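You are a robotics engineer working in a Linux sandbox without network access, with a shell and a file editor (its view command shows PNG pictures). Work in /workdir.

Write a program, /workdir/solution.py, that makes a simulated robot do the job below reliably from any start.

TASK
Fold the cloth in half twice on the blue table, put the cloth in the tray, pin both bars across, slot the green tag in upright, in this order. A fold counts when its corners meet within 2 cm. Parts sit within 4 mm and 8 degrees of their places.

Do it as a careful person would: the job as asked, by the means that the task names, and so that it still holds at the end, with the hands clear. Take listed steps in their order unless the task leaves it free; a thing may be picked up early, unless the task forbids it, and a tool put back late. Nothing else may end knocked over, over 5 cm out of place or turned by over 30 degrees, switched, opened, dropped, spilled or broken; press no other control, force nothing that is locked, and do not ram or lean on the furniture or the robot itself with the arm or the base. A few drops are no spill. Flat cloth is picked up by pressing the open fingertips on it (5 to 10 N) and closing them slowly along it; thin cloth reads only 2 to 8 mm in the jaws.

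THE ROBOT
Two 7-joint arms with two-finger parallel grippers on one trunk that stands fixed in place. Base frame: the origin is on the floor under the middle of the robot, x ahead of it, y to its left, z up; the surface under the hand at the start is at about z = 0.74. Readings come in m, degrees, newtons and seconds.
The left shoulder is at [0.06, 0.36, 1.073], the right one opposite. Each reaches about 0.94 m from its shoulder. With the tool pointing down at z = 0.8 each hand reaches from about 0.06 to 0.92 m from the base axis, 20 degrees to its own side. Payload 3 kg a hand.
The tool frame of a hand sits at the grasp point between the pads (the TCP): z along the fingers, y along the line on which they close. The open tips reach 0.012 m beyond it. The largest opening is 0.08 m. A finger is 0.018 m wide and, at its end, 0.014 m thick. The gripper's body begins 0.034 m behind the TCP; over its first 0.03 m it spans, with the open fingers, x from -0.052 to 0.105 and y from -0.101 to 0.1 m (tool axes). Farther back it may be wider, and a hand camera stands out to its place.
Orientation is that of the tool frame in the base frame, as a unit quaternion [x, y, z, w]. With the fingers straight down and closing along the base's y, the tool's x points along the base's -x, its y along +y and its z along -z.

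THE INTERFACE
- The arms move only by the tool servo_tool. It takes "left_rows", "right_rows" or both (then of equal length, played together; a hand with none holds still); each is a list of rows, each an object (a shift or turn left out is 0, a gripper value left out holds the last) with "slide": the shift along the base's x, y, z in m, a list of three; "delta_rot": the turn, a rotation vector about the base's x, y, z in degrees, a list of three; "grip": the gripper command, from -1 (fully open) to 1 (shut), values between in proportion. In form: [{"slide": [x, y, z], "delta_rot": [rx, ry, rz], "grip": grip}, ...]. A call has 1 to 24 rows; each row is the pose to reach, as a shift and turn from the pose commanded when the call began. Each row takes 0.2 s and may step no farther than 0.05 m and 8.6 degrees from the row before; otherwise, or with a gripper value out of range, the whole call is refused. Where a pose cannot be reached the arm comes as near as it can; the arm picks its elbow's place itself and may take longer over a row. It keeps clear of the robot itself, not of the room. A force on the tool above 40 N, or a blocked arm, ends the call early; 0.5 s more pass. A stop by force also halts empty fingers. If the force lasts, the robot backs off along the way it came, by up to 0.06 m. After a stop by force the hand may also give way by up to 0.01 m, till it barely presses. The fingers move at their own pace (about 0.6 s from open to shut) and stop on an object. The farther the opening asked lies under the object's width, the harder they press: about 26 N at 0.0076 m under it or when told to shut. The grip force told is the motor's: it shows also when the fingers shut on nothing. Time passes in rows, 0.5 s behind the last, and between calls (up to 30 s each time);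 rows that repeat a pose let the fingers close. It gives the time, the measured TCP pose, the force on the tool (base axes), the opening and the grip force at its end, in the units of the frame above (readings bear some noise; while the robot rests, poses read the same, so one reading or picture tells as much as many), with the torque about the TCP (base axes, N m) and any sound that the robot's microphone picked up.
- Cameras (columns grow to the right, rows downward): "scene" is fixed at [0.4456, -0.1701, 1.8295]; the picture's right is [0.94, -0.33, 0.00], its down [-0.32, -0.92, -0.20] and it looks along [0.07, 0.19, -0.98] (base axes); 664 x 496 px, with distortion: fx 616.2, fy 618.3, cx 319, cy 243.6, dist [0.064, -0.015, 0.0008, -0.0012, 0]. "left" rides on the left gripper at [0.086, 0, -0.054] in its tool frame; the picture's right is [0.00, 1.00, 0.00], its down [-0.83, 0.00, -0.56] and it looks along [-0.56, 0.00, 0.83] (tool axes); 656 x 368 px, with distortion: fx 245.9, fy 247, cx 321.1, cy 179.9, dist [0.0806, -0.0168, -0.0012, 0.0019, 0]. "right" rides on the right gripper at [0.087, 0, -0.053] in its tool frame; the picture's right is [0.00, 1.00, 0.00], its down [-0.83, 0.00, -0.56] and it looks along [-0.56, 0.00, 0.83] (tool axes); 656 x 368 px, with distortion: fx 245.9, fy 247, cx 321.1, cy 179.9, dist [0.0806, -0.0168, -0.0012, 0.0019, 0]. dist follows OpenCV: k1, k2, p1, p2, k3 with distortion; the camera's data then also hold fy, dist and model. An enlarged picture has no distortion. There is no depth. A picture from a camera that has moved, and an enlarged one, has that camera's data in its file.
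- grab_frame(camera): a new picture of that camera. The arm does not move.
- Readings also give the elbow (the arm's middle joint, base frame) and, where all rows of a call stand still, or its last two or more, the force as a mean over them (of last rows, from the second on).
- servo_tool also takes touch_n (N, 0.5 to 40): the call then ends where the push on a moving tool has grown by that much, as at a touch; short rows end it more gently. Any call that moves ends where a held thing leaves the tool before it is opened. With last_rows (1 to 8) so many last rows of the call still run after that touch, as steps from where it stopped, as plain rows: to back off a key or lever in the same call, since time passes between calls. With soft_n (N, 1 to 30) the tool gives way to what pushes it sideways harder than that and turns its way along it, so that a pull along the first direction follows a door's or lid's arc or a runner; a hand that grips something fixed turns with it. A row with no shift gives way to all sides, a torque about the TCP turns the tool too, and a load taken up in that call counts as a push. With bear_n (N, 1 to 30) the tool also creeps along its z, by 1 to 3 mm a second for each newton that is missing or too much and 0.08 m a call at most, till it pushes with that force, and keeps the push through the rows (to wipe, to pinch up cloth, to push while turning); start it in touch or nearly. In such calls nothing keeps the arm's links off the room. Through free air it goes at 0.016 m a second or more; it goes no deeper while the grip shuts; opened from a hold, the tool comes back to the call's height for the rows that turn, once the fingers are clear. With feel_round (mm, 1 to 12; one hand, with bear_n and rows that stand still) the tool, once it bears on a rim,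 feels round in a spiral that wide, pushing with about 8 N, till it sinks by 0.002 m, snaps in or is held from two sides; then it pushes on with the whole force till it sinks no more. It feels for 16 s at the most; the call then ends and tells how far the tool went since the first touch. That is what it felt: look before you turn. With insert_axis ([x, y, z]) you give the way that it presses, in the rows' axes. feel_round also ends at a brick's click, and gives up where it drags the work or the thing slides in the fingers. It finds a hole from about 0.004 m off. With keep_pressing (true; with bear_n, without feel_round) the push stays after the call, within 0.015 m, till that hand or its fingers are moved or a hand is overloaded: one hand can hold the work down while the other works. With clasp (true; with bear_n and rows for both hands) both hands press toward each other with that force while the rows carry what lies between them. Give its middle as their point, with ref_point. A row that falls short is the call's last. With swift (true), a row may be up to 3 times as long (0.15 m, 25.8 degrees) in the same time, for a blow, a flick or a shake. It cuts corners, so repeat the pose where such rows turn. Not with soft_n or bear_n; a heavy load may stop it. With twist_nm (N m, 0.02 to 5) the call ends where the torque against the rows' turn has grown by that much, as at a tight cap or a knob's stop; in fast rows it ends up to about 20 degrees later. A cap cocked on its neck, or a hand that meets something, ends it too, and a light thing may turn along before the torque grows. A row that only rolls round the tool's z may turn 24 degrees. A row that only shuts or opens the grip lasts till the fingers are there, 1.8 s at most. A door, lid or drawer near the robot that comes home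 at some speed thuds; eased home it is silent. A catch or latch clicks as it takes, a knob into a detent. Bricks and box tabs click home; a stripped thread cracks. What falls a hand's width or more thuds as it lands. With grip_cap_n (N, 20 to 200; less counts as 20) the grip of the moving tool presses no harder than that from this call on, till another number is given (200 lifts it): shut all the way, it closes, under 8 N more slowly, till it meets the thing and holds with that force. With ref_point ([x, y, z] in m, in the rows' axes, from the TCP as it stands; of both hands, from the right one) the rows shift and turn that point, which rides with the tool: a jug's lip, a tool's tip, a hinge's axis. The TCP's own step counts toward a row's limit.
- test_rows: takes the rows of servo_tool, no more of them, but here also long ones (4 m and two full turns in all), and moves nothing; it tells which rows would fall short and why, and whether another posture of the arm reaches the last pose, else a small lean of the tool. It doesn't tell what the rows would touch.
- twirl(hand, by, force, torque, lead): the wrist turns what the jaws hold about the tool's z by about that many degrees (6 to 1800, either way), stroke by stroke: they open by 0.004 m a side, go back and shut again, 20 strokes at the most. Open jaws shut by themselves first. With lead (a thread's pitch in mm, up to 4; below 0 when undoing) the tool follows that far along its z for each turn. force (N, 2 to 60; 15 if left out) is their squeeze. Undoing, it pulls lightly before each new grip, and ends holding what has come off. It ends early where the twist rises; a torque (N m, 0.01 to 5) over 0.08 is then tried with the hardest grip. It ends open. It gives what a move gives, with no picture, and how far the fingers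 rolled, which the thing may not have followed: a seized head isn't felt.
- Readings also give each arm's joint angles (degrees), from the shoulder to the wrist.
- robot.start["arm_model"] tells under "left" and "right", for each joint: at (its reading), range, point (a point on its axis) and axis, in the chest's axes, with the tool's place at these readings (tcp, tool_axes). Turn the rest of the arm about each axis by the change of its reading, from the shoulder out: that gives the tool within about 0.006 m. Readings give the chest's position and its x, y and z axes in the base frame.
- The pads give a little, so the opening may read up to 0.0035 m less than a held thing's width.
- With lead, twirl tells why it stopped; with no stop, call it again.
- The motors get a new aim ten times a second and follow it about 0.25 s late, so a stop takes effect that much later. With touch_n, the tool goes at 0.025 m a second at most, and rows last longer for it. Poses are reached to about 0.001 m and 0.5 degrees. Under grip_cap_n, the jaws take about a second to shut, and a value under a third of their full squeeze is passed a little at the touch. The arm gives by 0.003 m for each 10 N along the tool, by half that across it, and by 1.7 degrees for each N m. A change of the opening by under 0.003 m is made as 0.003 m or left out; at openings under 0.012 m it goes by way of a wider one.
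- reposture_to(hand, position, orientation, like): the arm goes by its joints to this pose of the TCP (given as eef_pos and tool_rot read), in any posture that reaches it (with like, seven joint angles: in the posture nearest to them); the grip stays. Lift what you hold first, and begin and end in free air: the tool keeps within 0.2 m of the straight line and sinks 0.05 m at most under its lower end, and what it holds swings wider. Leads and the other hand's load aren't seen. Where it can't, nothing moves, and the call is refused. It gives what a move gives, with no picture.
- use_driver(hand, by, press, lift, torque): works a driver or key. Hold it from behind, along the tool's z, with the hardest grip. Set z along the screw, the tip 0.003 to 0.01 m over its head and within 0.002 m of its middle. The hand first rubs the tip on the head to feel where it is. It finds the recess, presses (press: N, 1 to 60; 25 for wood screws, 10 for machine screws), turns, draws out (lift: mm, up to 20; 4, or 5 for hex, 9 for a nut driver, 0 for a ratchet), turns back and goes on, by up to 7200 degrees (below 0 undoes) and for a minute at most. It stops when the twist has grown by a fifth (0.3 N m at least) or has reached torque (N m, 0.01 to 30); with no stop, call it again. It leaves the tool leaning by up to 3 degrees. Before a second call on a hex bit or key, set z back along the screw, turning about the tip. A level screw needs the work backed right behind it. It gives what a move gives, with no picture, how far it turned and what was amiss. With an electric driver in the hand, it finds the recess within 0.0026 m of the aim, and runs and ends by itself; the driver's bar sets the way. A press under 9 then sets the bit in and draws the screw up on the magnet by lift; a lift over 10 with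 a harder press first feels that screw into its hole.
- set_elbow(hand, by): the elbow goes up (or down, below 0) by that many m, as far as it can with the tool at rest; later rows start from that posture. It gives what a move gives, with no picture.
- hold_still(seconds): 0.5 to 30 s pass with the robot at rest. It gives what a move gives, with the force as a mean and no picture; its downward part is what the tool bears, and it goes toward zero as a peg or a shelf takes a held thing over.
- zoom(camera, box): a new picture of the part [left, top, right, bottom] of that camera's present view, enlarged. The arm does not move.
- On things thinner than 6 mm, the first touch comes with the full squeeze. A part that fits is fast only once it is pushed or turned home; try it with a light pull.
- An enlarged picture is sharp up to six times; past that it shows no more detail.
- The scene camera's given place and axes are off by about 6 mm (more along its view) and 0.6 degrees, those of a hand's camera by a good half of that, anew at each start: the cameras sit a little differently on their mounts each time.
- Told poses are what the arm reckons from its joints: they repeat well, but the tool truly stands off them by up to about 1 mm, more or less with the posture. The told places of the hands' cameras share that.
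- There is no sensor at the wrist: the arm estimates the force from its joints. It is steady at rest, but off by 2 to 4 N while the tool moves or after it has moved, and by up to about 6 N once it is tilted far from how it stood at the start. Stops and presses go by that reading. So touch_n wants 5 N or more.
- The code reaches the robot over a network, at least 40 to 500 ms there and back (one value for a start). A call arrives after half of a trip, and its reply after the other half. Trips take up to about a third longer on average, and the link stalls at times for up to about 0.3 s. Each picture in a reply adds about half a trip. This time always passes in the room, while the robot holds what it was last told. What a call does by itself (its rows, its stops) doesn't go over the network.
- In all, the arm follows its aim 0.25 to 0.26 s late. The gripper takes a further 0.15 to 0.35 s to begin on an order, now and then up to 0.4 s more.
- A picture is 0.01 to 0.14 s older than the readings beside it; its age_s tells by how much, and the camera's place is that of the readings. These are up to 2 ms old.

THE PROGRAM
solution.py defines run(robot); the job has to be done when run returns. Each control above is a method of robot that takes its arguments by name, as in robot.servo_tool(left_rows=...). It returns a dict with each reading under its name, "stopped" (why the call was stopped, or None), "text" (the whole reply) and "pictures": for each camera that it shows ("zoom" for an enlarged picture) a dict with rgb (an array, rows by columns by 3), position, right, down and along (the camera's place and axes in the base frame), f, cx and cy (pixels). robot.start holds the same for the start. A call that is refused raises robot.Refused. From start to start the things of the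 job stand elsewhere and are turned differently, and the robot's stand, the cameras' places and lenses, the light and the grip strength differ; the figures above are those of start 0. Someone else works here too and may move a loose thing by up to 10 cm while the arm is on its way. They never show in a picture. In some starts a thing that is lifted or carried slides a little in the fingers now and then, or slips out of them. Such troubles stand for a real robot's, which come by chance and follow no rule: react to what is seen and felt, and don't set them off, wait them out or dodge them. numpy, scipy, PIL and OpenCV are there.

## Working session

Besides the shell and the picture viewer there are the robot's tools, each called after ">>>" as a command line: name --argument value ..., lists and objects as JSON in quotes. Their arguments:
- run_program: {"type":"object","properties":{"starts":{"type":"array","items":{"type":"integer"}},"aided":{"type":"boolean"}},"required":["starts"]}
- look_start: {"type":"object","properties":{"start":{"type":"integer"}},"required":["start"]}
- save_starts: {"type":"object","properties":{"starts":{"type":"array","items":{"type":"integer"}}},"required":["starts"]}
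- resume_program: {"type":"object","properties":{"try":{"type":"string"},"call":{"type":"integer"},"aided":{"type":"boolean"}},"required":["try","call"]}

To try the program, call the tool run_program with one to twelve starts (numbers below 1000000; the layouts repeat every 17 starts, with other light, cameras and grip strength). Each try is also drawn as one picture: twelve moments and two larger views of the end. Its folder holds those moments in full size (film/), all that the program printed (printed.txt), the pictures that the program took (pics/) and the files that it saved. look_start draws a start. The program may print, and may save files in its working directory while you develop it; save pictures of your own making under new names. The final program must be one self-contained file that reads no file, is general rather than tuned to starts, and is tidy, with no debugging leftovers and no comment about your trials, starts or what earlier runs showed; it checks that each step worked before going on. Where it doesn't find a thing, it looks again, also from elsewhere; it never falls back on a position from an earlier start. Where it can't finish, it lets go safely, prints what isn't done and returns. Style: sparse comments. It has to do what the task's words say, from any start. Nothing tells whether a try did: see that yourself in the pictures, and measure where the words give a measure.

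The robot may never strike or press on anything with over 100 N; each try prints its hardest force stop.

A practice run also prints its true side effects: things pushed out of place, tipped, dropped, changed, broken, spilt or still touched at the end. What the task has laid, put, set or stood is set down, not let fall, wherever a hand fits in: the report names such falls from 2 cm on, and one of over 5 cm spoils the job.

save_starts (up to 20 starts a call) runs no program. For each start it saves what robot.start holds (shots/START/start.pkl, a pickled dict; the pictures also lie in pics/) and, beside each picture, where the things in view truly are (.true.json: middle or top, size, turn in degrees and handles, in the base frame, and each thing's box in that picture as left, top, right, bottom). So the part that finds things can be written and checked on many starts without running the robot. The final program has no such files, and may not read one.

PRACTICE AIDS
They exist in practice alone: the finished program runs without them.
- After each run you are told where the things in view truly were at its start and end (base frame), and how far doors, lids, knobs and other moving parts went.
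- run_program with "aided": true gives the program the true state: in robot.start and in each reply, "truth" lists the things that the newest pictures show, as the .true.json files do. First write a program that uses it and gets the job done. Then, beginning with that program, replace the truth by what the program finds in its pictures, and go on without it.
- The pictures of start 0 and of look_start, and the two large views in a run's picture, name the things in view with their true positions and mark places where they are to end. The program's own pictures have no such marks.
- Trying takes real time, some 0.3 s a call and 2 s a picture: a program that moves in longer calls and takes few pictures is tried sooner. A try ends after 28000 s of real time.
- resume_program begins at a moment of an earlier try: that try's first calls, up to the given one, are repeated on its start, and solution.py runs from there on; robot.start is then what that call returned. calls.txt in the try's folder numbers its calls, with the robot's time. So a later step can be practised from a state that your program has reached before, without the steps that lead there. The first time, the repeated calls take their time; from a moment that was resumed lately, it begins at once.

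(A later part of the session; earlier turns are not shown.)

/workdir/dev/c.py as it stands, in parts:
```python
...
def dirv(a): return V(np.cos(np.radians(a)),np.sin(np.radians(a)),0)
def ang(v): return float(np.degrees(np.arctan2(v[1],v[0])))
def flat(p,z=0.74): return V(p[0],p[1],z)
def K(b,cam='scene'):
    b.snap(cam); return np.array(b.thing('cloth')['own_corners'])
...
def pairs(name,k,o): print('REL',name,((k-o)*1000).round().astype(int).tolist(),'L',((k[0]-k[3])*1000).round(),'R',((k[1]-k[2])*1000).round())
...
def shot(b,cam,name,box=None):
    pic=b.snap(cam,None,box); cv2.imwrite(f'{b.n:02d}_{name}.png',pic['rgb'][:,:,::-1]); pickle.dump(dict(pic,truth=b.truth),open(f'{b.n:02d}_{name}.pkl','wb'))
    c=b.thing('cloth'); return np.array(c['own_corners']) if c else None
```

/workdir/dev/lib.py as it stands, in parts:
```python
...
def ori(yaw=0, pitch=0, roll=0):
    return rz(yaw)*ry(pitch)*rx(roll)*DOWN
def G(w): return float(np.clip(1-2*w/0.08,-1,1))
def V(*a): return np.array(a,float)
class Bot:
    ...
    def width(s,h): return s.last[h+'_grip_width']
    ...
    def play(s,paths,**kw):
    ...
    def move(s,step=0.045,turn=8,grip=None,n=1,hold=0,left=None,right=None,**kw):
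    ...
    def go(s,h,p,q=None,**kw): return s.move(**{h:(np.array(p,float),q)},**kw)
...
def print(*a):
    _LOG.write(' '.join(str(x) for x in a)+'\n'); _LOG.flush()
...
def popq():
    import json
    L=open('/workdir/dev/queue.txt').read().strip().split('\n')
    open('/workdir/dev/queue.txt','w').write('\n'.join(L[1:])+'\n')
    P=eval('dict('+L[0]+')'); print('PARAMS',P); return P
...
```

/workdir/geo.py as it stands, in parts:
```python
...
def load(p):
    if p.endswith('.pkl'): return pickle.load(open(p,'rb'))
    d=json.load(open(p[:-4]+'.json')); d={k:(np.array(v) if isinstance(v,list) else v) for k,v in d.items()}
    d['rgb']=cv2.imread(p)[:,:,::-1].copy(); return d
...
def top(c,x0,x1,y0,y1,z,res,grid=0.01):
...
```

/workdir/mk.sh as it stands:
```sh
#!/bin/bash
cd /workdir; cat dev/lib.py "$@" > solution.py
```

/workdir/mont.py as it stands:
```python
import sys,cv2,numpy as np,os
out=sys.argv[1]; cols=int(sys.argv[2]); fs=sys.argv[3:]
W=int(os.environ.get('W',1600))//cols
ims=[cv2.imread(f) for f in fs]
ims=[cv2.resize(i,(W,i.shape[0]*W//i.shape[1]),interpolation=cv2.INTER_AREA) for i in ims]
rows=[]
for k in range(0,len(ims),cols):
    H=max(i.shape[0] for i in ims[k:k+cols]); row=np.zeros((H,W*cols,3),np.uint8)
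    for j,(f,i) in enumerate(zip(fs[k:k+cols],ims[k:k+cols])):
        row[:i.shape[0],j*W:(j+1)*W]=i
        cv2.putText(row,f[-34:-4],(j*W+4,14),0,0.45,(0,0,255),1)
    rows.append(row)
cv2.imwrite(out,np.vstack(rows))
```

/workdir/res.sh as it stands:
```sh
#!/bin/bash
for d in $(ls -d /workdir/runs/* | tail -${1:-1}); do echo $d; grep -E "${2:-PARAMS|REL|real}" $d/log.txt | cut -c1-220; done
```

View /workdir/view/a.png

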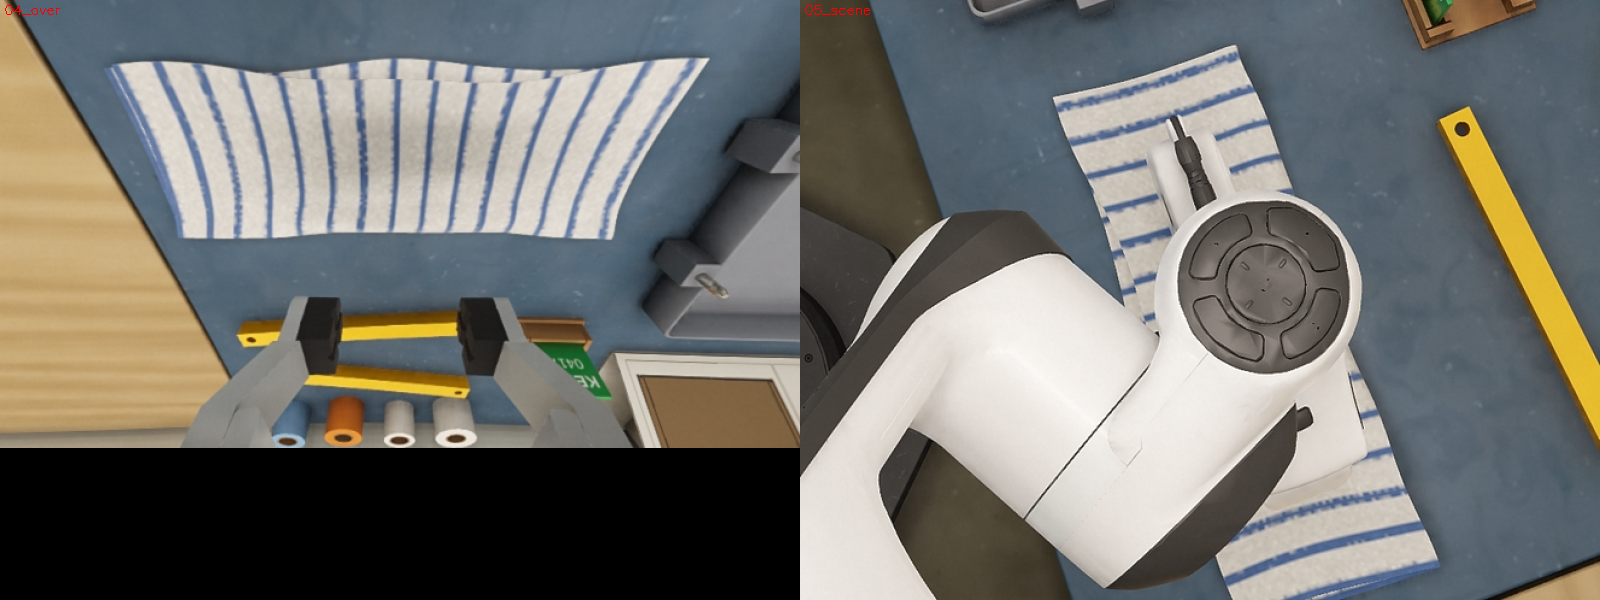

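```bash
cd /workdir && python3 - <<'EOF'
from geo import *
c=load('runs/026_start0/04_over.pkl')
im=top(c,0.42,0.60,-0.34,0.08,0.742,0.0003,0.02); cv2.imwrite('view/a.png',im)
EOF
cat > dev/e13.py <<'EOF'
def press(b,h,p,q,w0,F,n=10,cap=200):
    b.go(h,flat(p,0.80),q,grip=G(w0)); b.go(h,flat(p,0.762),step=0.02)
    b.go(h,b.cmd[h][0]-V(0,0,0.014),step=0.002,touch_n=5)
    b.play({h:[(*b.cmd[h],G(w0))]*3+[(*b.cmd[h],G(w0*max(0,1-(i+1)/n))) for i in range(n+2)]},bear_n=F,grip_cap_n=cap)
def run(robot):
    b=Bot(robot); P=popq(); g=P.get; h='right'
    k=K(b,'right'); m=flat(k.mean(0)); 
    p=m+EX*g('inset',0.05)+EY*g('dy',0)
    press(b,h,p,ori(0),g('w0',0.06),g('F',8),g('n',10),g('cap',40))
    k=shot(b,h,'pinch',[200,60,456,260]); pairs('pinch w=%.4f'%b.width(h),k,m)
    b.go(h,b.cmd[h][0]+Z*0.04,step=0.008)
    k=shot(b,h,'lift',[200,60,456,260]); pairs('lift w=%.4f'%b.width(h),k,m)
    b.go(h,b.cmd[h][0]+Z*0.14,step=0.012,hold=2)
    k=shot(b,h,'hang'); pairs('hang w=%.4f'%b.width(h),k,m)
EOF
./mk.sh dev/c.py dev/e13.py; printf 'inset=0.05\ninset=0.005\n' > dev/queue.txt
```

```text
(no output)
```

View /workdir/view/a.png

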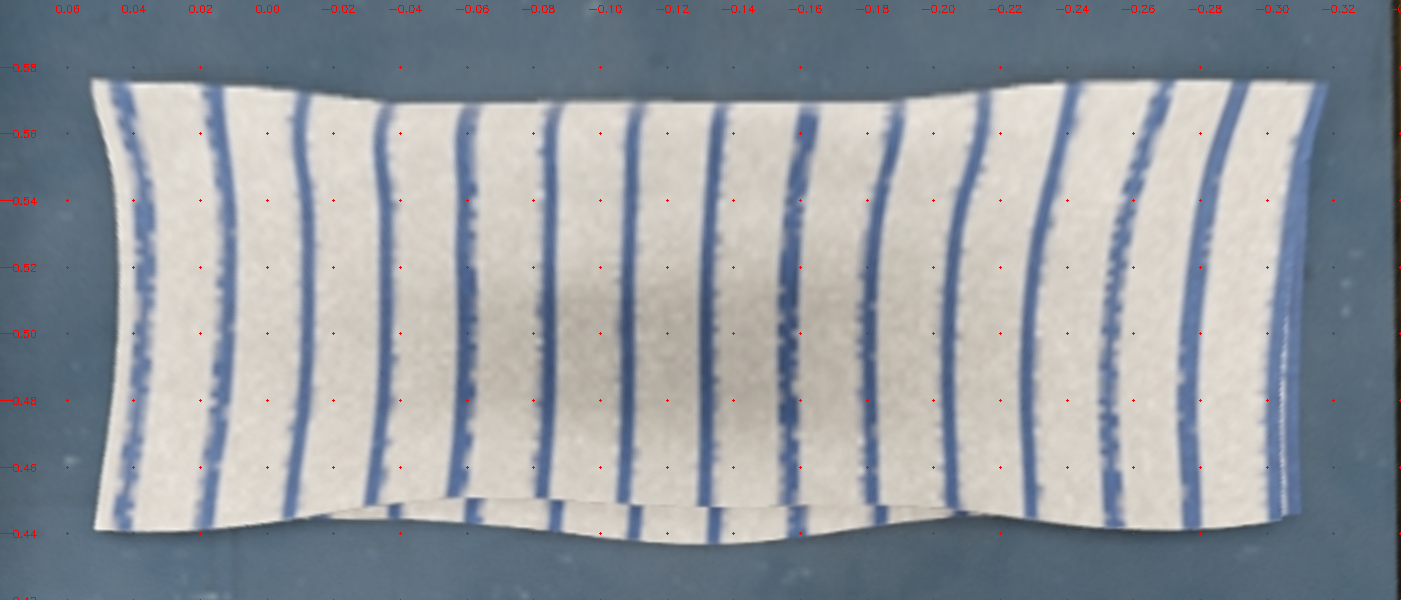

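>>> resume_program --try "026_start0" --call 16 --aided true

```text
start 0: the program ran to its end; ended at 58 s after 10 calls; force stops 0; side effects: ticking is still touched; picture: runs/027_start0/film.png
truly, at the start (base frame, m): cloth middle [0.53, -0.129, 0.741], its own corners [[0.395, 0.058, 0.741], [0.396, -0.302, 0.742], [0.656, -0.311, 0.741], [0.655, 0.049, 0.741]], 100% lying open; blue table top [0.649, 0.315, 0.74], turned -90.0 degrees; tray top [0.545, 0.215, 0.744], turned -90.0 degrees; keeper bar middle [0.703, -0.179, 0.748], turned -86.0 degrees; keeper bar middle [0.805, -0.166, 0.748], turned -99.0 degrees; green tag middle [0.705, 0.03, 0.78], turned -90.0 degrees; tray middle [0.539, 0.215, 0.767], turned -90.0 degrees; leaflet middle [0.843, 0.325, 0.873], turned -90.0 degrees; swatch pad middle [0.6, 0.415, 0.752], turned -180.0 degrees; binding roll middle [0.46, 0.415, 0.756], turned 90.0 degrees; red tag middle [0.765, 0.03, 0.78], turned -90.0 degrees; brown mailer right inner wall middle [0.52, 0.514, 0.741], turned to 0.0 degrees (shut 90.0, open 0.0); brown mailer right wall top middle [0.52, 0.545, 0.741], turned to 0.0 degrees (shut 90.0, open 0.0); brown mailer right back ear middle [0.612, 0.582, 0.741], turned to 0.0 degrees (shut 90.0, open 0.0); brown mailer right outer wall middle [0.52, 0.578, 0.741], turned to 0.0 degrees (shut 90.0, open 0.0)
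truly, at the end (base frame, m): cloth middle [0.502, -0.135, 0.848], its own corners [[0.444, -0.115, 0.764], [0.431, -0.145, 0.779], [0.43, -0.128, 0.777], [0.455, -0.123, 0.751]], 8% lying open; blue table top [0.649, 0.315, 0.74], turned -90.0 degrees; tray top [0.545, 0.215, 0.744], turned -90.0 degrees; keeper bar middle [0.703, -0.179, 0.748], turned -86.0 degrees; keeper bar middle [0.805, -0.166, 0.748], turned -99.0 degrees; green tag middle [0.705, 0.03, 0.78], turned -90.0 degrees; binding roll middle [0.46, 0.415, 0.756], turned 90.0 degrees; swatch pad middle [0.6, 0.415, 0.752], turned -180.0 degrees; brown mailer right inner wall middle [0.52, 0.514, 0.741], turned to 0.0 degrees (shut 90.0, open 0.0); brown mailer right wall top middle [0.52, 0.545, 0.741], turned to 0.0 degrees (shut 90.0, open 0.0); brown mailer right outer wall middle [0.52, 0.578, 0.741], turned to 0.0 degrees (shut 90.0, open 0.0); brown mailer right front ear middle [0.428, 0.582, 0.741], turned to -0.0 degrees (shut 90.0, open 0.0); brown mailer right back ear middle [0.612, 0.582, 0.741], turned to 0.0 degrees (shut 90.0, open 0.0); tray middle [0.539, 0.215, 0.767], turned -90.0 degrees; red tag middle [0.765, 0.03, 0.78], turned -90.0 degrees; brown mailer right lid wing middle [0.706, 0.597, 0.741], turned to 0.0 degrees (shut 90.0, open 0.0)
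truly, parts that move: brown mailer right inner wall turns from 90 (shut) to 0 (open) degrees: 0 at the start, 0 to 0 on the way, 0 at the end; brown mailer right wall top turns from 90 (shut) to 0 (open) degrees: 0 at the start, 0 to 0 on the way, 0 at the end; brown mailer right back ear turns from 90 (shut) to 0 (open) degrees: 0 at the start, 0 to 0 on the way, 0 at the end; brown mailer right outer wall turns from 90 (shut) to 0 (open) degrees: 0 at the start, 0 to 0 on the way, 0 at the end; brown mailer back wall turns from 90 (shut) to 0 (open) degrees: -0 at the start, -0 to -0 on the way, -0 at the end; brown mailer right lid wing turns from 90 (shut) to 0 (open) degrees: 0 at the start, 0 to 0 on the way, 0 at the end; brown mailer right front ear turns from 90 (shut) to 0 (open) degrees: -0 at the start, -0 to -0 on the way, -0 at the end
```

>>> resume_program --try "026_start0" --call 16 --aided true

```text
start 0: the program ran to its end; ended at 55 s after 10 calls; force stops 0; side effects: ticking is still touched; picture: runs/028_start0/film.png
truly, at the start (base frame, m): cloth middle [0.53, -0.129, 0.741], its own corners [[0.395, 0.058, 0.741], [0.396, -0.302, 0.742], [0.656, -0.311, 0.741], [0.655, 0.049, 0.741]], 100% lying open; blue table top [0.649, 0.315, 0.74], turned -90.0 degrees; tray top [0.545, 0.215, 0.744], turned -90.0 degrees; keeper bar middle [0.703, -0.179, 0.748], turned -86.0 degrees; keeper bar middle [0.805, -0.166, 0.748], turned -99.0 degrees; green tag middle [0.705, 0.03, 0.78], turned -90.0 degrees; tray middle [0.539, 0.215, 0.767], turned -90.0 degrees; leaflet middle [0.843, 0.325, 0.873], turned -90.0 degrees; swatch pad middle [0.6, 0.415, 0.752], turned -180.0 degrees; binding roll middle [0.46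, 0.415, 0.756], turned 90.0 degrees; red tag middle [0.765, 0.03, 0.78], turned -90.0 degrees; brown mailer right inner wall middle [0.52, 0.514, 0.741], turned to 0.0 degrees (shut 90.0, open 0.0); brown mailer right wall top middle [0.52, 0.545, 0.741], turned to 0.0 degrees (shut 90.0, open 0.0); brown mailer right back ear middle [0.612, 0.582, 0.741], turned to 0.0 degrees (shut 90.0, open 0.0); brown mailer right outer wall middle [0.52, 0.578, 0.741], turned to 0.0 degrees (shut 90.0, open 0.0)
truly, at the end (base frame, m): cloth middle [0.489, -0.141, 0.835], its own corners [[0.422, -0.139, 0.758], [0.426, -0.183, 0.785], [0.434, -0.136, 0.756], [0.428, -0.137, 0.758]], 11% lying open; blue table top [0.649, 0.315, 0.74], turned -90.0 degrees; tray top [0.545, 0.215, 0.744], turned -90.0 degrees; keeper bar middle [0.703, -0.179, 0.748], turned -86.0 degrees; keeper bar middle [0.805, -0.166, 0.748], turned -99.0 degrees; green tag middle [0.705, 0.03, 0.78], turned -90.0 degrees; binding roll middle [0.46, 0.415, 0.756], turned 90.0 degrees; swatch pad middle [0.6, 0.415, 0.752], turned -180.0 degrees; brown mailer right inner wall middle [0.52, 0.514, 0.741], turned to 0.0 degrees (shut 90.0, open 0.0); brown mailer right wall top middle [0.52, 0.545, 0.741], turned to 0.0 degrees (shut 90.0, open 0.0); brown mailer right outer wall middle [0.52, 0.578, 0.741], turned to 0.0 degrees (shut 90.0, open 0.0); brown mailer right front ear middle [0.428, 0.582, 0.741], turned to -0.0 degrees (shut 90.0, open 0.0); brown mailer right back ear middle [0.612, 0.582, 0.741], turned to 0.0 degrees (shut 90.0, open 0.0); tray middle [0.539, 0.215, 0.767], turned -90.0 degrees; brown mailer right lid wing middle [0.706, 0.597, 0.741], turned to 0.0 degrees (shut 90.0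, open 0.0); red tag middle [0.765, 0.03, 0.78], turned -90.0 degrees
truly, parts that move: brown mailer right inner wall turns from 90 (shut) to 0 (open) degrees: 0 at the start, 0 to 0 on the way, 0 at the end; brown mailer right wall top turns from 90 (shut) to 0 (open) degrees: 0 at the start, 0 to 0 on the way, 0 at the end; brown mailer right back ear turns from 90 (shut) to 0 (open) degrees: 0 at the start, 0 to 0 on the way, 0 at the end; brown mailer right outer wall turns from 90 (shut) to 0 (open) degrees: 0 at the start, 0 to 0 on the way, 0 at the end; brown mailer right front ear turns from 90 (shut) to 0 (open) degrees: -0 at the start, -0 to -0 on the way, -0 at the end; brown mailer right lid wing turns from 90 (shut) to 0 (open) degrees: 0 at the start, 0 to 0 on the way, 0 at the end
```

```bash
cd /workdir && ./res.sh 2; python3 mont.py view/a.png 3 runs/027_start0/0*.png runs/028_start0/0*.png
```

```text
/workdir/runs/027_start0
PARAMS {'inset': 0.05}
REL pinch w=0.0034 [[-10, 152, 2], [-16, -140, 4], [-16, -145, 1], [5, 153, 1]] L [-14.  -1.   1.] R [0. 5. 3.]
REL lift w=0.0034 [[-12, 142, 2], [-22, -127, 4], [-22, -132, 1], [4, 147, 1]] L [-15.  -5.   1.] R [0. 5. 3.]
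REL hang w=0.0034 [[-9, 16, 24], [-20, -9, 39], [-22, 5, 37], [5, 10, 11]] L [-13.   6.  13.] R [  2. -14.   2.]
/workdir/runs/028_start0
PARAMS {'inset': 0.005}
REL pinch w=0.0034 [[-28, 152, 1], [-24, -142, 3], [-23, -152, 1], [-11, 152, 1]] L [-17.   0.   0.] R [-1. 10.  2.]
REL lift w=0.0034 [[-30, 151, 1], [-28, -132, 4], [-26, -145, 1], [-13, 151, 1]] L [-17.   0.   0.] R [-2. 13.  3.]
REL hang w=0.0034 [[-30, -8, 18], [-24, -50, 45], [-18, -6, 16], [-23, -7, 18]] L [-7. -1.  0.] R [ -6. -44.  29.]
```

View /workdir/view/a.png

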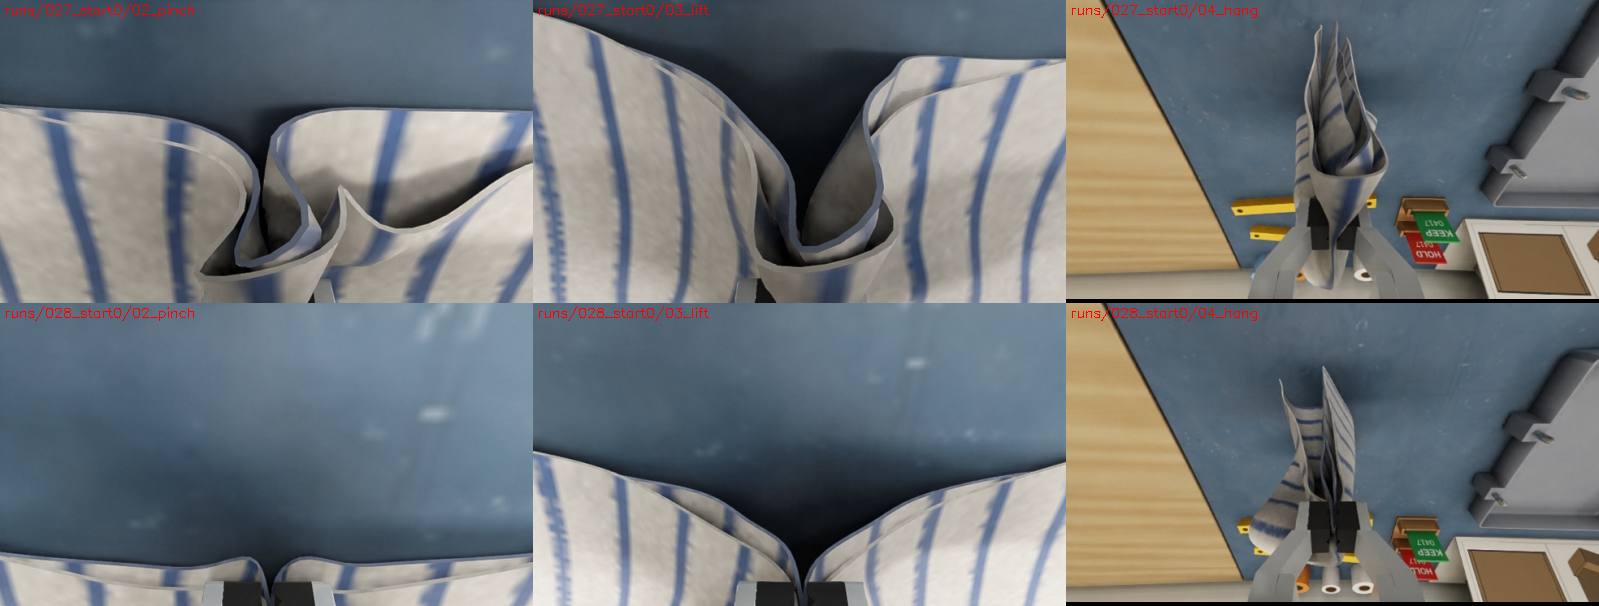

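```bash
cd /workdir && cat > dev/e14.py <<'EOF'
def trows(b,way):
    args={}
    for h in H:
        p0,q0=b.cmd[h]
        args[h+'_rows']=[dict(slide=[float(v) for v in w[h][0]-p0],delta_rot=[float(v) for v in (w[h][1]*q0.inv()).as_rotvec(degrees=True)]) for w in way]
    return b.r.test_rows(**args)['text']
def pair(m,yaw,s,pl,pr,z):
    u=dirv(yaw); return {'left':(flat(m+u*s/2,z),ori(yaw-180,pl)),'right':(flat(m-u*s/2,z),ori(yaw,pr))}
def run(robot):
    b=Bot(robot)
    b.move(right=(V(0.42,-0.25,0.9),ori(0)),left=(V(0.6,0.15,0.95),ori(-90)))
    b.move(left=(V(0.66,0.0,0.9),ori(-170,-10)))
    for y in (-0.24,-0.135,-0.03):
      for yaw in (0,20):
        for pl,pr in ((0,0),(-10,0),(-15,0),(-20,0),(-10,-5),(-10,-10)):
            m=V(0.505,y,0)
            t=trows(b,[pair(m,yaw,0.2,pl-5,pr,0.85),pair(m,yaw,0.114,pl,pr,0.80),pair(m,yaw,0.114,pl,pr,0.755),pair(m,yaw,0.114,pl,pr,0.94)])
            print('REL',y,yaw,pl,pr,t.replace('\n',' | ')[:170])
    for m in (V(0.32,-0.24,0),V(0.32,-0.135,0),V(0.32,0.215,0),V(0.32,0.315,0),V(0.68,0.315,0),V(0.68,0.115,0),V(0.68,-0.24,0)):
        for pl,pr in ((-20,0),(-10,-10)):
            t=trows(b,[pair(V(0.5,-0.1,0),45,0.114,pl,pr,0.95),pair(V(0.5,-0.1,0),90,0.114,pl,pr,0.95),pair(m,90,0.114,pl,pr,0.95),pair(m,90,0.114,pl,pr,0.77)])
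            print('REL',m,pl,pr,t.replace('\n',' | ')[:170])
EOF
./mk.sh dev/c.py dev/e14.py
```

```text
(no output)
```

>>> resume_program --try "026_start0" --call 16

```text
start 0: the program ran to its end; ended at 57 s after 52 calls; force stops 0; side effects: none; picture: runs/029_start0/film.png
truly, at the start (base frame, m): cloth middle [0.53, -0.129, 0.741], its own corners [[0.395, 0.058, 0.741], [0.396, -0.302, 0.742], [0.656, -0.311, 0.741], [0.655, 0.049, 0.741]], 100% lying open; blue table top [0.649, 0.315, 0.74], turned -90.0 degrees; tray top [0.545, 0.215, 0.744], turned -90.0 degrees; keeper bar middle [0.703, -0.179, 0.748], turned -86.0 degrees; keeper bar middle [0.805, -0.166, 0.748], turned -99.0 degrees; green tag middle [0.705, 0.03, 0.78], turned -90.0 degrees; tray middle [0.539, 0.215, 0.767], turned -90.0 degrees; leaflet middle [0.843, 0.325, 0.873], turned -90.0 degrees; swatch pad middle [0.6, 0.415, 0.752], turned -180.0 degrees; binding roll middle [0.46, 0.415, 0.756], turned 90.0 degrees; red tag middle [0.765, 0.03, 0.78], turned -90.0 degrees; brown mailer right inner wall middle [0.52, 0.514, 0.741], turned to 0.0 degrees (shut 90.0, open 0.0); brown mailer right wall top middle [0.52, 0.545, 0.741], turned to 0.0 degrees (shut 90.0, open 0.0); brown mailer right back ear middle [0.612, 0.582, 0.741], turned to 0.0 degrees (shut 90.0, open 0.0); brown mailer right outer wall middle [0.52, 0.578, 0.741], turned to 0.0 degrees (shut 90.0, open 0.0)
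truly, at the end (base frame, m): cloth middle [0.51, -0.137, 0.742], its own corners [[0.447, 0.05, 0.742], [0.448, -0.31, 0.743], [0.451, -0.317, 0.741], [0.456, 0.04, 0.741]], 53% lying open; blue table top [0.649, 0.315, 0.74], turned -90.0 degrees; tray top [0.545, 0.215, 0.744], turned -90.0 degrees; keeper bar middle [0.703, -0.179, 0.748], turned -86.0 degrees; keeper bar middle [0.805, -0.166, 0.748], turned -99.0 degrees; green tag middle [0.705, 0.03, 0.78], turned -90.0 degrees; red tag middle [0.765, 0.03, 0.78], turned -90.0 degrees; label roll middle [0.89, -0.055, 0.76], turned 90.0 degrees; tray middle [0.539, 0.215, 0.767], turned -90.0 degrees; label roll middle [0.898, -0.13, 0.76], turned 90.0 degrees; label roll middle [0.89, -0.205, 0.76], turned 90.0 degrees; leaflet middle [0.843, 0.325, 0.873], turned -90.0 degrees; label roll middle [0.898, -0.28, 0.76], turned 90.0 degrees; swatch pad middle [0.6, 0.415, 0.752], turned -180.0 degrees
truly, parts that move: brown mailer right inner wall turns from 90 (shut) to 0 (open) degrees: 0 at the start, 0 to 0 on the way, 0 at the end; brown mailer right wall top turns from 90 (shut) to 0 (open) degrees: 0 at the start, 0 to 0 on the way, 0 at the end; brown mailer right back ear turns from 90 (shut) to 0 (open) degrees: 0 at the start, 0 to 0 on the way, 0 at the end; brown mailer right outer wall turns from 90 (shut) to 0 (open) degrees: 0 at the start, 0 to 0 on the way, 0 at the end; brown mailer right front ear turns from 90 (shut) to 0 (open) degrees: -0 at the start, -0 to -0 on the way, -0 at the end; brown mailer right lid wing turns from 90 (shut) to 0 (open) degrees: 0 at the start, 0 to 0 on the way, 0 at the end
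```

```bash
cd /workdir && ./res.sh 1 'REL|>>'
```

```text
/workdir/runs/029_start0
REL -0.24 0 0 0 left hand would fall short: row 1, 2, 3, 4 (row 1: joint 1 at its end (1 is at the shoulder); short by 0.25 m and 11.0 degrees; no clear posture reaches the last pose fro
REL -0.24 0 -10 0 left hand would fall short: row 1, 2, 3, 4 (row 1: joint 1 at its end (1 is at the shoulder); short by 0.25 m and 11.0 degrees; no clear posture reaches the last pose fro
REL -0.24 0 -15 0 left hand would fall short: row 1, 2, 3, 4 (row 1: joint 1 at its end (1 is at the shoulder); short by 0.25 m and 14.0 degrees; no clear posture reaches the last pose fro
REL -0.24 0 -20 0 left hand would fall short: row 1, 2, 3, 4 (row 1: joint 1 at its end (1 is at the shoulder); short by 0.25 m and 18.0 degrees; no clear posture reaches the last pose fro
REL -0.24 0 -10 -5 left hand would fall short: row 1, 2, 3, 4 (row 1: joint 1 at its end (1 is at the shoulder); short by 0.25 m and 11.0 degrees; no clear posture reaches the last pose fro
REL -0.24 0 -10 -10 left hand would fall short: row 1, 2, 3, 4 (row 1: joint 1 at its end (1 is at the shoulder); short by 0.25 m and 11.0 degrees; no clear posture reaches the last pose fro
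REL -0.24 20 0 0 left hand would fall short: row 1, 2, 3, 4 (row 1: joint 1 at its end (1 is at the shoulder); short by 0.219 m and 11.0 degrees; no clear posture reaches the last pose fr
REL -0.24 20 -10 0 left hand would fall short: row 1, 2, 3, 4 (row 1: joint 1 at its end (1 is at the shoulder); short by 0.219 m and 11.0 degrees; another posture of the arm reaches the la
REL -0.24 20 -15 0 left hand would fall short: row 1, 2, 3, 4 (row 1: joint 1 at its end (1 is at the shoulder); short by 0.219 m and 14.0 degrees; another posture of the arm reaches the la
REL -0.24 20 -20 0 left hand would fall short: row 1, 2, 3, 4 (row 1: joint 1 at its end (1 is at the shoulder); short by 0.219 m and 17.0 degrees; another posture of the arm reaches the la
REL -0.24 20 -10 -5 left hand would fall short: row 1, 2, 3, 4 (row 1: joint 1 at its end (1 is at the shoulder); short by 0.219 m and 11.0 degrees; another posture of the arm reaches the la
REL -0.24 20 -10 -10 left hand would fall short: row 1, 2, 3, 4 (row 1: joint 1 at its end (1 is at the shoulder); short by 0.219 m and 11.0 degrees; another posture of the arm reaches the la
REL -0.135 0 0 0 left hand would fall short: row 1, 2, 3, 4 (row 1: joint 1 at its end (1 is at the shoulder); short by 0.152 m and 11.0 degrees; another posture of the arm reaches the la
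REL -0.135 0 -10 0 left hand would fall short: row 1, 2, 3, 4 (row 1: joint 1 at its end (1 is at the shoulder); short by 0.153 m and 11.0 degrees; another posture of the arm reaches the la
REL -0.135 0 -15 0 left hand would fall short: row 1, 2, 3, 4 (row 1: joint 1 at its end (1 is at the shoulder); short by 0.153 m and 14.0 degrees; another posture of the arm reaches the la
REL -0.135 0 -20 0 left hand would fall short: row 1, 2, 3, 4 (row 1: joint 1 at its end (1 is at the shoulder); short by 0.153 m and 18.0 degrees; another posture of the arm reaches the la
REL -0.135 0 -10 -5 left hand would fall short: row 1, 2, 3, 4 (row 1: joint 1 at its end (1 is at the shoulder); short by 0.153 m and 11.0 degrees; another posture of the arm reaches the la
REL -0.135 0 -10 -10 left hand would fall short: row 1, 2, 3, 4 (row 1: joint 1 at its end (1 is at the shoulder); short by 0.153 m and 11.0 degrees; another posture of the arm reaches the la
REL -0.135 20 0 0 left hand would fall short: row 1, 2, 3, 4 (row 1: joint 1 at its end (1 is at the shoulder); short by 0.123 m and 10.0 degrees; another posture of the arm reaches the la
REL -0.135 20 -10 0 left hand would fall short: row 1, 2, 3, 4 (row 1: joint 1 at its end (1 is at the shoulder); short by 0.125 m and 10.0 degrees; another posture of the arm reaches the la
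REL -0.135 20 -15 0 left hand would fall short: row 1, 2, 3, 4 (row 1: joint 1 at its end (1 is at the shoulder); short by 0.126 m and 13.0 degrees; another posture of the arm reaches the la
REL -0.135 20 -20 0 left hand would fall short: row 1, 2, 3, 4 (row 1: joint 1 at its end (1 is at the shoulder); short by 0.126 m and 18.0 degrees; another posture of the arm reaches the la
REL -0.135 20 -10 -5 left hand would fall short: row 1, 2, 3, 4 (row 1: joint 1 at its end (1 is at the shoulder); short by 0.125 m and 10.0 degrees; another posture of the arm reaches the la
REL -0.135 20 -10 -10 left hand would fall short: row 1, 2, 3, 4 (row 1: joint 1 at its end (1 is at the shoulder); short by 0.125 m and 10.0 degrees; another posture of the arm reaches the la
REL -0.03 0 0 0 every row is in reach
REL -0.03 0 -10 0 left hand would fall short: row 1, 2 (row 1: joint 1 at its end (1 is at the shoulder); short by 0.05 m and 7.0 degrees; another posture of the arm reaches the last pose)
REL -0.03 0 -15 0 left hand would fall short: row 1 (row 1: joint 1 at its end (1 is at the shoulder); short by 0.073 m and 13.0 degrees; another posture of the arm reaches the last pose)
REL -0.03 0 -20 0 left hand would fall short: row 1, 2, 3 (row 1: joint 1 at its end (1 is at the shoulder); short by 0.077 m and 17.0 degrees; another posture of the arm reaches the last 
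REL -0.03 0 -10 -5 left hand would fall short: row 1 (row 1: joint 1 at its end (1 is at the shoulder); short by 0.05 m and 7.0 degrees; another posture of the arm reaches the last pose)
REL -0.03 0 -10 -10 left hand would fall short: row 1 (row 1: joint 1 at its end (1 is at the shoulder); short by 0.05 m and 7.0 degrees; another posture of the arm reaches the last pose)
REL -0.03 20 0 0 every row is in reach
REL -0.03 20 -10 0 every row is in reach
REL -0.03 20 -15 0 every row is in reach
REL -0.03 20 -20 0 every row is in reach
REL -0.03 20 -10 -5 every row is in reach
REL -0.03 20 -10 -10 every row is in reach
REL [ 0.32 -0.24  0.  ] -20 0 left hand would fall short: row 3, 4 (row 3: joint 1 at its end (1 is at the shoulder); short by 0.016 m and 0.0 degrees; another posture of the arm reaches the last pose
REL [ 0.32 -0.24  0.  ] -10 -10 left hand would fall short: row 3, 4 (row 3: joint 1 at its end (1 is at the shoulder); short by 0.06 m and 0.0 degrees; another posture of the arm reaches the last pose)
REL [ 0.32  -0.135  0.   ] -20 0 every row is in reach
REL [ 0.32  -0.135  0.   ] -10 -10 left hand would fall short: row 4 (row 4: the arm would meet the other arm; short by 0.035 m and 0.0 degrees; another posture of the arm reaches the last pose)
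REL [0.32  0.215 0.   ] -20 0 left hand would fall short: row 3, 4 (row 3: the arm would meet the robot's body; short by 0.068 m and 0.0 degrees; another posture of the arm reaches the last pose)
REL [0.32  0.215 0.   ] -10 -10 left hand would fall short: row 3, 4 (row 3: the arm would meet the robot's body; short by 0.033 m and 0.0 degrees; another posture of the arm reaches the last pose)
REL [0.32  0.315 0.   ] -20 0 left hand would fall short: row 4 (row 4: the arm would meet the robot's body; short by 0.176 m and 0.0 degrees; another posture of the arm reaches the last pose)
REL [0.32  0.315 0.   ] -10 -10 left hand would fall short: row 4 (row 4: the arm would meet the robot's body; short by 0.179 m and 0.0 degrees; another posture of the arm reaches the last pose)
REL [0.68  0.315 0.   ] -20 0 right hand would fall short: row 3, 4 (row 3: the arm is stretched; short by 0.08 m and 0.0 degrees; no clear posture reaches the last pose from here)
REL [0.68  0.315 0.   ] -10 -10 right hand would fall short: row 3, 4 (row 3: the arm is stretched; short by 0.052 m and 0.0 degrees; no clear posture reaches the last pose from here)
REL [0.68  0.115 0.   ] -20 0 every row is in reach
REL [0.68  0.115 0.   ] -10 -10 every row is in reach
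REL [ 0.68 -0.24  0.  ] -20 0 left hand would fall short: row 3, 4 (row 3: joint 1 at its end (1 is at the shoulder); short by 0.099 m and 0.0 degrees; another posture of the arm reaches the last pose
REL [ 0.68 -0.24  0.  ] -10 -10 left hand would fall short: row 3, 4 (row 3: joint 1 at its end (1 is at the shoulder); short by 0.131 m and 0.0 degrees; no clear posture reaches the last pose from here
```

```bash
cd /workdir && python3 - <<'EOF'
import pickle,numpy as np
np.set_printoptions(precision=3,suppress=True)
s=pickle.load(open('shots/0/start.pkl','rb'))
print(s.keys())
for h in('left','right'):
    m=s['arm_model'][h]
    print(h, m.keys() if isinstance(m,dict) else type(m))
    for k,v in m.items():
        if isinstance(v,list) and isinstance(v[0],dict):
            for j in v: print('  ',j)
        else: print('  ',k,v)
for n in range(17):
    s=pickle.load(open(f'shots/{n}/start.pkl','rb'))
    import json
    T=s.get('truth') or json.load(open(f'shots/{n}/pics/000_scene.true.json'))
    T=T if isinstance(T,list) else T['things']
    tr=[t for t in T if t['name']=='tray' and 'top' in t]; c=[t for t in T if t['name']=='cloth']
    print(n,tr[0]['top'] if tr else None,c[0]['centre'] if c else None,s.get('chest position'),s['left_joint angles'])
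EOF
tail -3 runs/029_start0/calls.txt; head -3 runs/029_start0/log.txt
```

```text
dict_keys(['stopped', 'text', 'time_s', 'left_eef_pos', 'left_tool_rot', 'left_wrist_force', 'left_torque', 'left_grip_width', 'left_grip_force', 'left_joint angles', 'left_elbow', 'right_eef_pos', 'right_tool_rot', 'right_wrist_force', 'right_torque', 'right_grip_width', 'right_grip_force', 'right_joint angles', 'right_elbow', 'chest position', 'chest axes', 'pictures', 'arm_model'])
left dict_keys(['at', 'range', 'point', 'axis', 'slides', 'tcp', 'tool_axes'])
   at [5.87, 5.07, 4.47, 116.88, -0.46, 58.11, 10.53]
   range [[-164.0, 164.0], [-99.0, 99.0], [-164.0, 164.0], [6.0, 174.0], [-164.0, 164.0], [-33.0, 179.0], [-209.0, 119.0]]
   point [[0.06, 0.36, 0.0], [0.06, 0.36, 0.0], [0.0878, 0.3571, 0.3148], [0.1686, 0.3424, 0.3075], [0.532, 0.2753, 0.1744], [0.532, 0.2753, 0.1744], [0.6184, 0.2592, 0.0673]]
   axis [[0.0, 0.0, -1.0], [0.1022, 0.9948, 0.0], [-0.0878, 0.009, -0.9961], [0.179, 0.9838, -0.0069], [-0.8343, 0.1555, 0.5289], [0.1833, 0.9831, 0.0], [0.0008, -0.0001, 1.0]]
   slides [False, False, False, False, False, False, False]
   tcp [0.6183, 0.2592, -0.0327]
   tool_axes [[-1.0, 0.0005, 0.0008], [0.0005, 1.0, 0.0001], [-0.0008, 0.0001, -1.0]]
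right dict_keys(['at', 'range', 'point', 'axis', 'slides', 'tcp', 'tool_axes'])
   at [3.35, -12.89, 4.47, 143.73, 1.44, 49.38, 6.43]
   range [[-164.0, 164.0], [-99.0, 99.0], [-164.0, 164.0], [6.0, 174.0], [-164.0, 164.0], [-33.0, 179.0], [-209.0, 119.0]]
   point [[0.06, -0.36, 0.0], [0.06, -0.36, 0.0], [-0.0104, -0.3641, 0.308], [0.0693, -0.353, 0.3264], [0.411, -0.3101, 0.1375], [0.411, -0.3101, 0.1375], [0.4978, -0.2996, 0.0301]]
   axis [[0.0, 0.0, 1.0], [-0.0584, 0.9983, 0.0], [-0.2227, -0.013, 0.9748], [-0.1341, 0.9908, -0.0174], [0.7507, 0.0901, -0.6544], [-0.1178, 0.993, 0.0016], [-0.0046, 0.0011, -1.0]]
   slides [False, False, False, False, False, False, False]
   tcp [0.4974, -0.2995, -0.0699]
   tool_axes [[-1.0, -0.0059, 0.0046], [-0.0059, 1.0, 0.0011], [-0.0046, 0.0011, -1.0]]
0 [0.545, 0.215, 0.744] [0.53, -0.129, 0.741] [-0.0001, -0.0, 1.0728] [5.9, 5.1, 4.5, 116.9, -0.5, 58.1, 10.5]
1 [0.545, 0.215, 0.744] [0.53, -0.129, 0.741] [0.0001, 0.0001, 1.0729] [9.3, 9.5, 4.6, 112.5, -0.9, 58.0, 14.4]
2 [0.595, 0.115, 0.744] [0.58, -0.229, 0.741] [-0.0001, 0.0003, 1.073] [-31.4, -22.6, -0.1, 140.7, 0.0, 61.9, -31.4]
3 [0.595, 0.265, 0.744] [0.554, -0.097, 0.741] [0.0, 0.0, 1.0732] [3.6, -12.8, 6.0, 135.6, 1.6, 57.2, 8.7]
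4 [0.545, 0.315, 0.744] [0.523, -0.036, 0.741] [0.0001, -0.0002, 1.073] [2.3, -1.9, -0.2, 130.9, -0.1, 51.1, 2.2]
5 [0.545, 0.315, 0.744] [0.53, -0.029, 0.741] [-0.0, 0.0001, 1.073] [3.3, -0.5, 1.3, 133.7, 0.0, 46.8, 4.6]
6 [0.545, 0.215, 0.744] [0.506, -0.116, 0.741] [0.0, 0.0, 1.0728] [20.5, -4.7, 4.8, 128.7, 0.5, 55.9, 25.0]
7 [0.545, 0.265, 0.744] [0.512, -0.065, 0.741] [-0.0, 0.0001, 1.0729] [9.2, -17.3, 7.2, 137.7, 2.5, 59.4, 15.0]
8 [0.545, 0.165, 0.744] [0.508, -0.187, 0.741] [0.0, -0.0, 1.0731] [11.9, 4.4, 4.9, 124.4, -0.5, 51.2, 17.1]
9 [0.595, 0.215, 0.744] [0.566, -0.136, 0.741] [0.0001, -0.0001, 1.0729] [7.4, 1.0, 5.4, 127.9, -0.1, 51.0, 12.9]
10 [0.595, 0.265, 0.744] [0.568, -0.076, 0.741] [-0.0001, 0.0002, 1.0731] [4.1, 4.5, 2.9, 111.8, -0.3, 63.7, 7.1]
11 [0.595, 0.265, 0.744] [0.546, -0.108, 0.741] [-0.0, 0.0001, 1.0729] [7.5, 4.1, 4.6, 111.1, -0.2, 64.8, 12.2]
12 [0.545, 0.265, 0.744] [0.523, -0.094, 0.741] [0.0001, -0.0, 1.0729] [6.2, 8.8, 2.1, 114.1, -0.4, 57.0, 8.5]
13 [0.545, 0.215, 0.744] [0.51, -0.157, 0.741] [-0.0001, 0.0, 1.0732] [11.0, 8.9, 4.9, 116.0, -0.9, 55.0, 16.4]
14 [0.545, 0.215, 0.744] [0.53, -0.129, 0.741] [-0.0001, 0.0001, 1.0731] [9.5, 3.5, 4.7, 117.1, -0.5, 59.4, 14.4]
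15 [0.545, 0.215, 0.744] [0.515, -0.112, 0.741] [-0.0002, -0.0002, 1.073] [13.0, -9.8, 6.7, 144.3, 1.6, 45.4, 18.4]
16 [0.545, 0.315, 0.744] [0.53, -0.029, 0.741] [0.0001, 0.0002, 1.0732] [-0.2, -5.5, 3.4, 125.1, 0.4, 60.4, 3.0]
66 56.3 s test_rows
67 56.5 s test_rows
68 56.8 s test_rows
t=42.8 l p=[0.6002 0.149  0.9497] c=[0.6  0.15 0.95] F=[ 0.8  0.1 -0.9] w=0.0397 gf=0.1 | r p=[ 0.4199 -0.2495  0.8997] c=[ 0.42 -0.25  0.9 ] F=[-0.8 -0.4 -1.2] w=0.0403 gf=0.1 
t=45.9 l p=[ 0.6604 -0.0006  0.8993] c=[0.66 0.   0.9 ] F=[ 0.4  0.5 -0.3] w=0.0397 gf=0.1 
REL -0.24 0 0 0 left hand would fall short: row 1, 2, 3, 4 (row 1: joint 1 at its end (1 is at the shoulder); short by 0.25 m and 11.0 degrees; no clear posture reaches the last pose fro
```

```bash
cd /workdir && cat >> dev/c.py <<'EOF'
def trows(b,way):
    args={}
    for h in H:
        p0,q0=b.cmd[h]
        args[h+'_rows']=[dict(slide=[float(v) for v in w[h][0]-p0],delta_rot=[float(v) for v in (w[h][1]*q0.inv()).as_rotvec(degrees=True)]) for w in way]
    return b.r.test_rows(**args)['text']
def pair(m,yaw,s,pl,pr,z):
    u=dirv(yaw); return {'left':(flat(m+u*s/2,z),ori(yaw-180,pl)),'right':(flat(m-u*s/2,z),ori(yaw,pr))}
def J(b): print('JOINTS',b.last['left_joint angles'],b.last['right_joint angles'])
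def repost(b,h,p,yaw,pitch=0):
    sg=1 if h=='left' else -1; az=-sg*ang(p-V(0.06,0.36*sg,0))
    like=[az,10,0,115,0,55,az+sg*yaw]
    b.last=b.r.reposture_to(hand=h,position=[float(v) for v in p],orientation=[float(v) for v in ori(yaw,pitch).as_quat()],like=like)
    b.cmd[h]=(p,ori(yaw,pitch)); J(b)
EOF
cat > dev/e14.py <<'EOF'
def run(robot):
    b=Bot(robot); b.move(right=(V(0.42,-0.25,0.9),ori(0))); J(b)
    repost(b,'left',V(0.62,0.05,0.95),-170,-10); repost(b,'right',V(0.42,-0.25,0.92),0)
    for x,y in ((0.49,-0.2),(0.49,-0.135),(0.49,0.1)):
      for yaw in (0,20):
        for pl,pr in ((0,0),(-10,0),(-20,0),(-10,-10)):
            m=V(x,y,0)
            t=trows(b,[pair(m,yaw,0.16,pl,pr,0.85),pair(m,yaw,0.114,pl,pr,0.80),pair(m,yaw,0.114,pl,pr,0.755),pair(m,yaw,0.114,pl,pr,0.94)])
            print('REL',y,yaw,pl,pr,t.replace('\n',' | ').replace(' hand would fall short','')[:110])
EOF
./mk.sh dev/c.py dev/e14.py
```

```text
(no output)
```

>>> resume_program --try "026_start0" --call 16

```text
start 0: the program ran to its end; ended at 53 s after 27 calls; force stops 0; side effects: none; picture: runs/030_start0/film.png
truly, at the start (base frame, m): cloth middle [0.53, -0.129, 0.741], its own corners [[0.395, 0.058, 0.741], [0.396, -0.302, 0.742], [0.656, -0.311, 0.741], [0.655, 0.049, 0.741]], 100% lying open; blue table top [0.649, 0.315, 0.74], turned -90.0 degrees; tray top [0.545, 0.215, 0.744], turned -90.0 degrees; keeper bar middle [0.703, -0.179, 0.748], turned -86.0 degrees; keeper bar middle [0.805, -0.166, 0.748], turned -99.0 degrees; green tag middle [0.705, 0.03, 0.78], turned -90.0 degrees; tray middle [0.539, 0.215, 0.767], turned -90.0 degrees; leaflet middle [0.843, 0.325, 0.873], turned -90.0 degrees; swatch pad middle [0.6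, 0.415, 0.752], turned -180.0 degrees; binding roll middle [0.46, 0.415, 0.756], turned 90.0 degrees; red tag middle [0.765, 0.03, 0.78], turned -90.0 degrees; brown mailer right inner wall middle [0.52, 0.514, 0.741], turned to 0.0 degrees (shut 90.0, open 0.0); brown mailer right wall top middle [0.52, 0.545, 0.741], turned to 0.0 degrees (shut 90.0, open 0.0); brown mailer right back ear middle [0.612, 0.582, 0.741], turned to 0.0 degrees (shut 90.0, open 0.0); brown mailer right outer wall middle [0.52, 0.578, 0.741], turned to 0.0 degrees (shut 90.0, open 0.0)
truly, at the end (base frame, m): cloth middle [0.51, -0.137, 0.742], its own corners [[0.447, 0.05, 0.742], [0.448, -0.31, 0.743], [0.451, -0.317, 0.741], [0.456, 0.04, 0.741]], 53% lying open; blue table top [0.649, 0.315, 0.74], turned -90.0 degrees; tray top [0.545, 0.215, 0.744], turned -90.0 degrees; keeper bar middle [0.703, -0.179, 0.748], turned -86.0 degrees; keeper bar middle [0.805, -0.166, 0.748], turned -99.0 degrees; green tag middle [0.705, 0.03, 0.78], turned -90.0 degrees; red tag middle [0.765, 0.03, 0.78], turned -90.0 degrees; tray middle [0.539, 0.215, 0.767], turned -90.0 degrees; label roll middle [0.89, -0.055, 0.76], turned 90.0 degrees; leaflet middle [0.843, 0.325, 0.873], turned -90.0 degrees; label roll middle [0.898, -0.13, 0.76], turned 90.0 degrees; swatch pad middle [0.6, 0.415, 0.752], turned -180.0 degrees; label roll middle [0.89, -0.205, 0.76], turned 90.0 degrees; binding roll middle [0.46, 0.415, 0.756], turned 90.0 degrees
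truly, parts that move: brown mailer right inner wall turns from 90 (shut) to 0 (open) degrees: 0 at the start, 0 to 0 on the way, 0 at the end; brown mailer right wall top turns from 90 (shut) to 0 (open) degrees: 0 at the start, 0 to 0 on the way, 0 at the end; brown mailer right back ear turns from 90 (shut) to 0 (open) degrees: 0 at the start, 0 to 0 on the way, 0 at the end; brown mailer right outer wall turns from 90 (shut) to 0 (open) degrees: 0 at the start, 0 to 0 on the way, 0 at the end; brown mailer right front ear turns from 90 (shut) to 0 (open) degrees: -0 at the start, -0 to -0 on the way, -0 at the end; brown mailer right lid wing turns from 90 (shut) to 0 (open) degrees: 0 at the start, 0 to 0 on the way, 0 at the end
```

```bash
cd /workdir && ./res.sh 1 'REL|>>|JOI'
```

```text
/workdir/runs/030_start0
JOINTS [57.3, -27.1, -63.8, 142.5, -30.8, 54.1, 15.4] [5.8, -10.4, 12.1, 160.3, 4.8, 29.9, 13.4]
JOINTS [23.5, 27.5, 4.6, 97.1, 4.2, 63.6, -144.5] [5.7, -10.3, 12.2, 160.1, 4.5, 30.2, 13.7]
JOINTS [23.5, 27.4, 4.6, 97.1, 4.2, 63.6, -144.4] [-20.5, -17.5, 41.0, 159.2, 19.4, 35.7, 3.1]
REL -0.2 0 0 0 left: row 1 (row 1: the arm would meet the other arm; short by 0.013 m and 1.0 degrees; another posture of the
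REL -0.2 0 -10 0 left: row 2 (row 2: the arm would meet the other arm; short by 0.038 m and 0.0 degrees; another posture of the
REL -0.2 0 -20 0 left: row 2 (row 2: the arm would meet the other arm; short by 0.019 m and 0.0 degrees; another posture of the
REL -0.2 0 -10 -10 every row is in reach
REL -0.2 20 0 0 every row is in reach
REL -0.2 20 -10 0 every row is in reach
REL -0.2 20 -20 0 every row is in reach
REL -0.2 20 -10 -10 every row is in reach
REL -0.135 0 0 0 every row is in reach
REL -0.135 0 -10 0 every row is in reach
REL -0.135 0 -20 0 left: row 3 (row 3: the arm would meet the other arm; short by 0.01 m and 0.0 degrees; another posture of the 
REL -0.135 0 -10 -10 every row is in reach
REL -0.135 20 0 0 every row is in reach
REL -0.135 20 -10 0 every row is in reach
REL -0.135 20 -20 0 every row is in reach
REL -0.135 20 -10 -10 every row is in reach
REL 0.1 0 0 0 left: row 2 (row 2: the arm would meet the other arm; short by 0.047 m and 0.0 degrees; another posture of the
REL 0.1 0 -10 0 left: row 2 (row 2: the arm would meet the other arm; short by 0.038 m and 0.0 degrees; another posture of the
REL 0.1 0 -20 0 right: row 4 (row 4: the arm would meet the other arm; short by 0.058 m and 0.0 degrees; no clear posture reac
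REL 0.1 0 -10 -10 every row is in reach
REL 0.1 20 0 0 right: row 4 (row 4: the arm would meet the other arm; short by 0.069 m and 0.0 degrees; no clear posture reac
REL 0.1 20 -10 0 every row is in reach
REL 0.1 20 -20 0 every row is in reach
REL 0.1 20 -10 -10 every row is in reach
```

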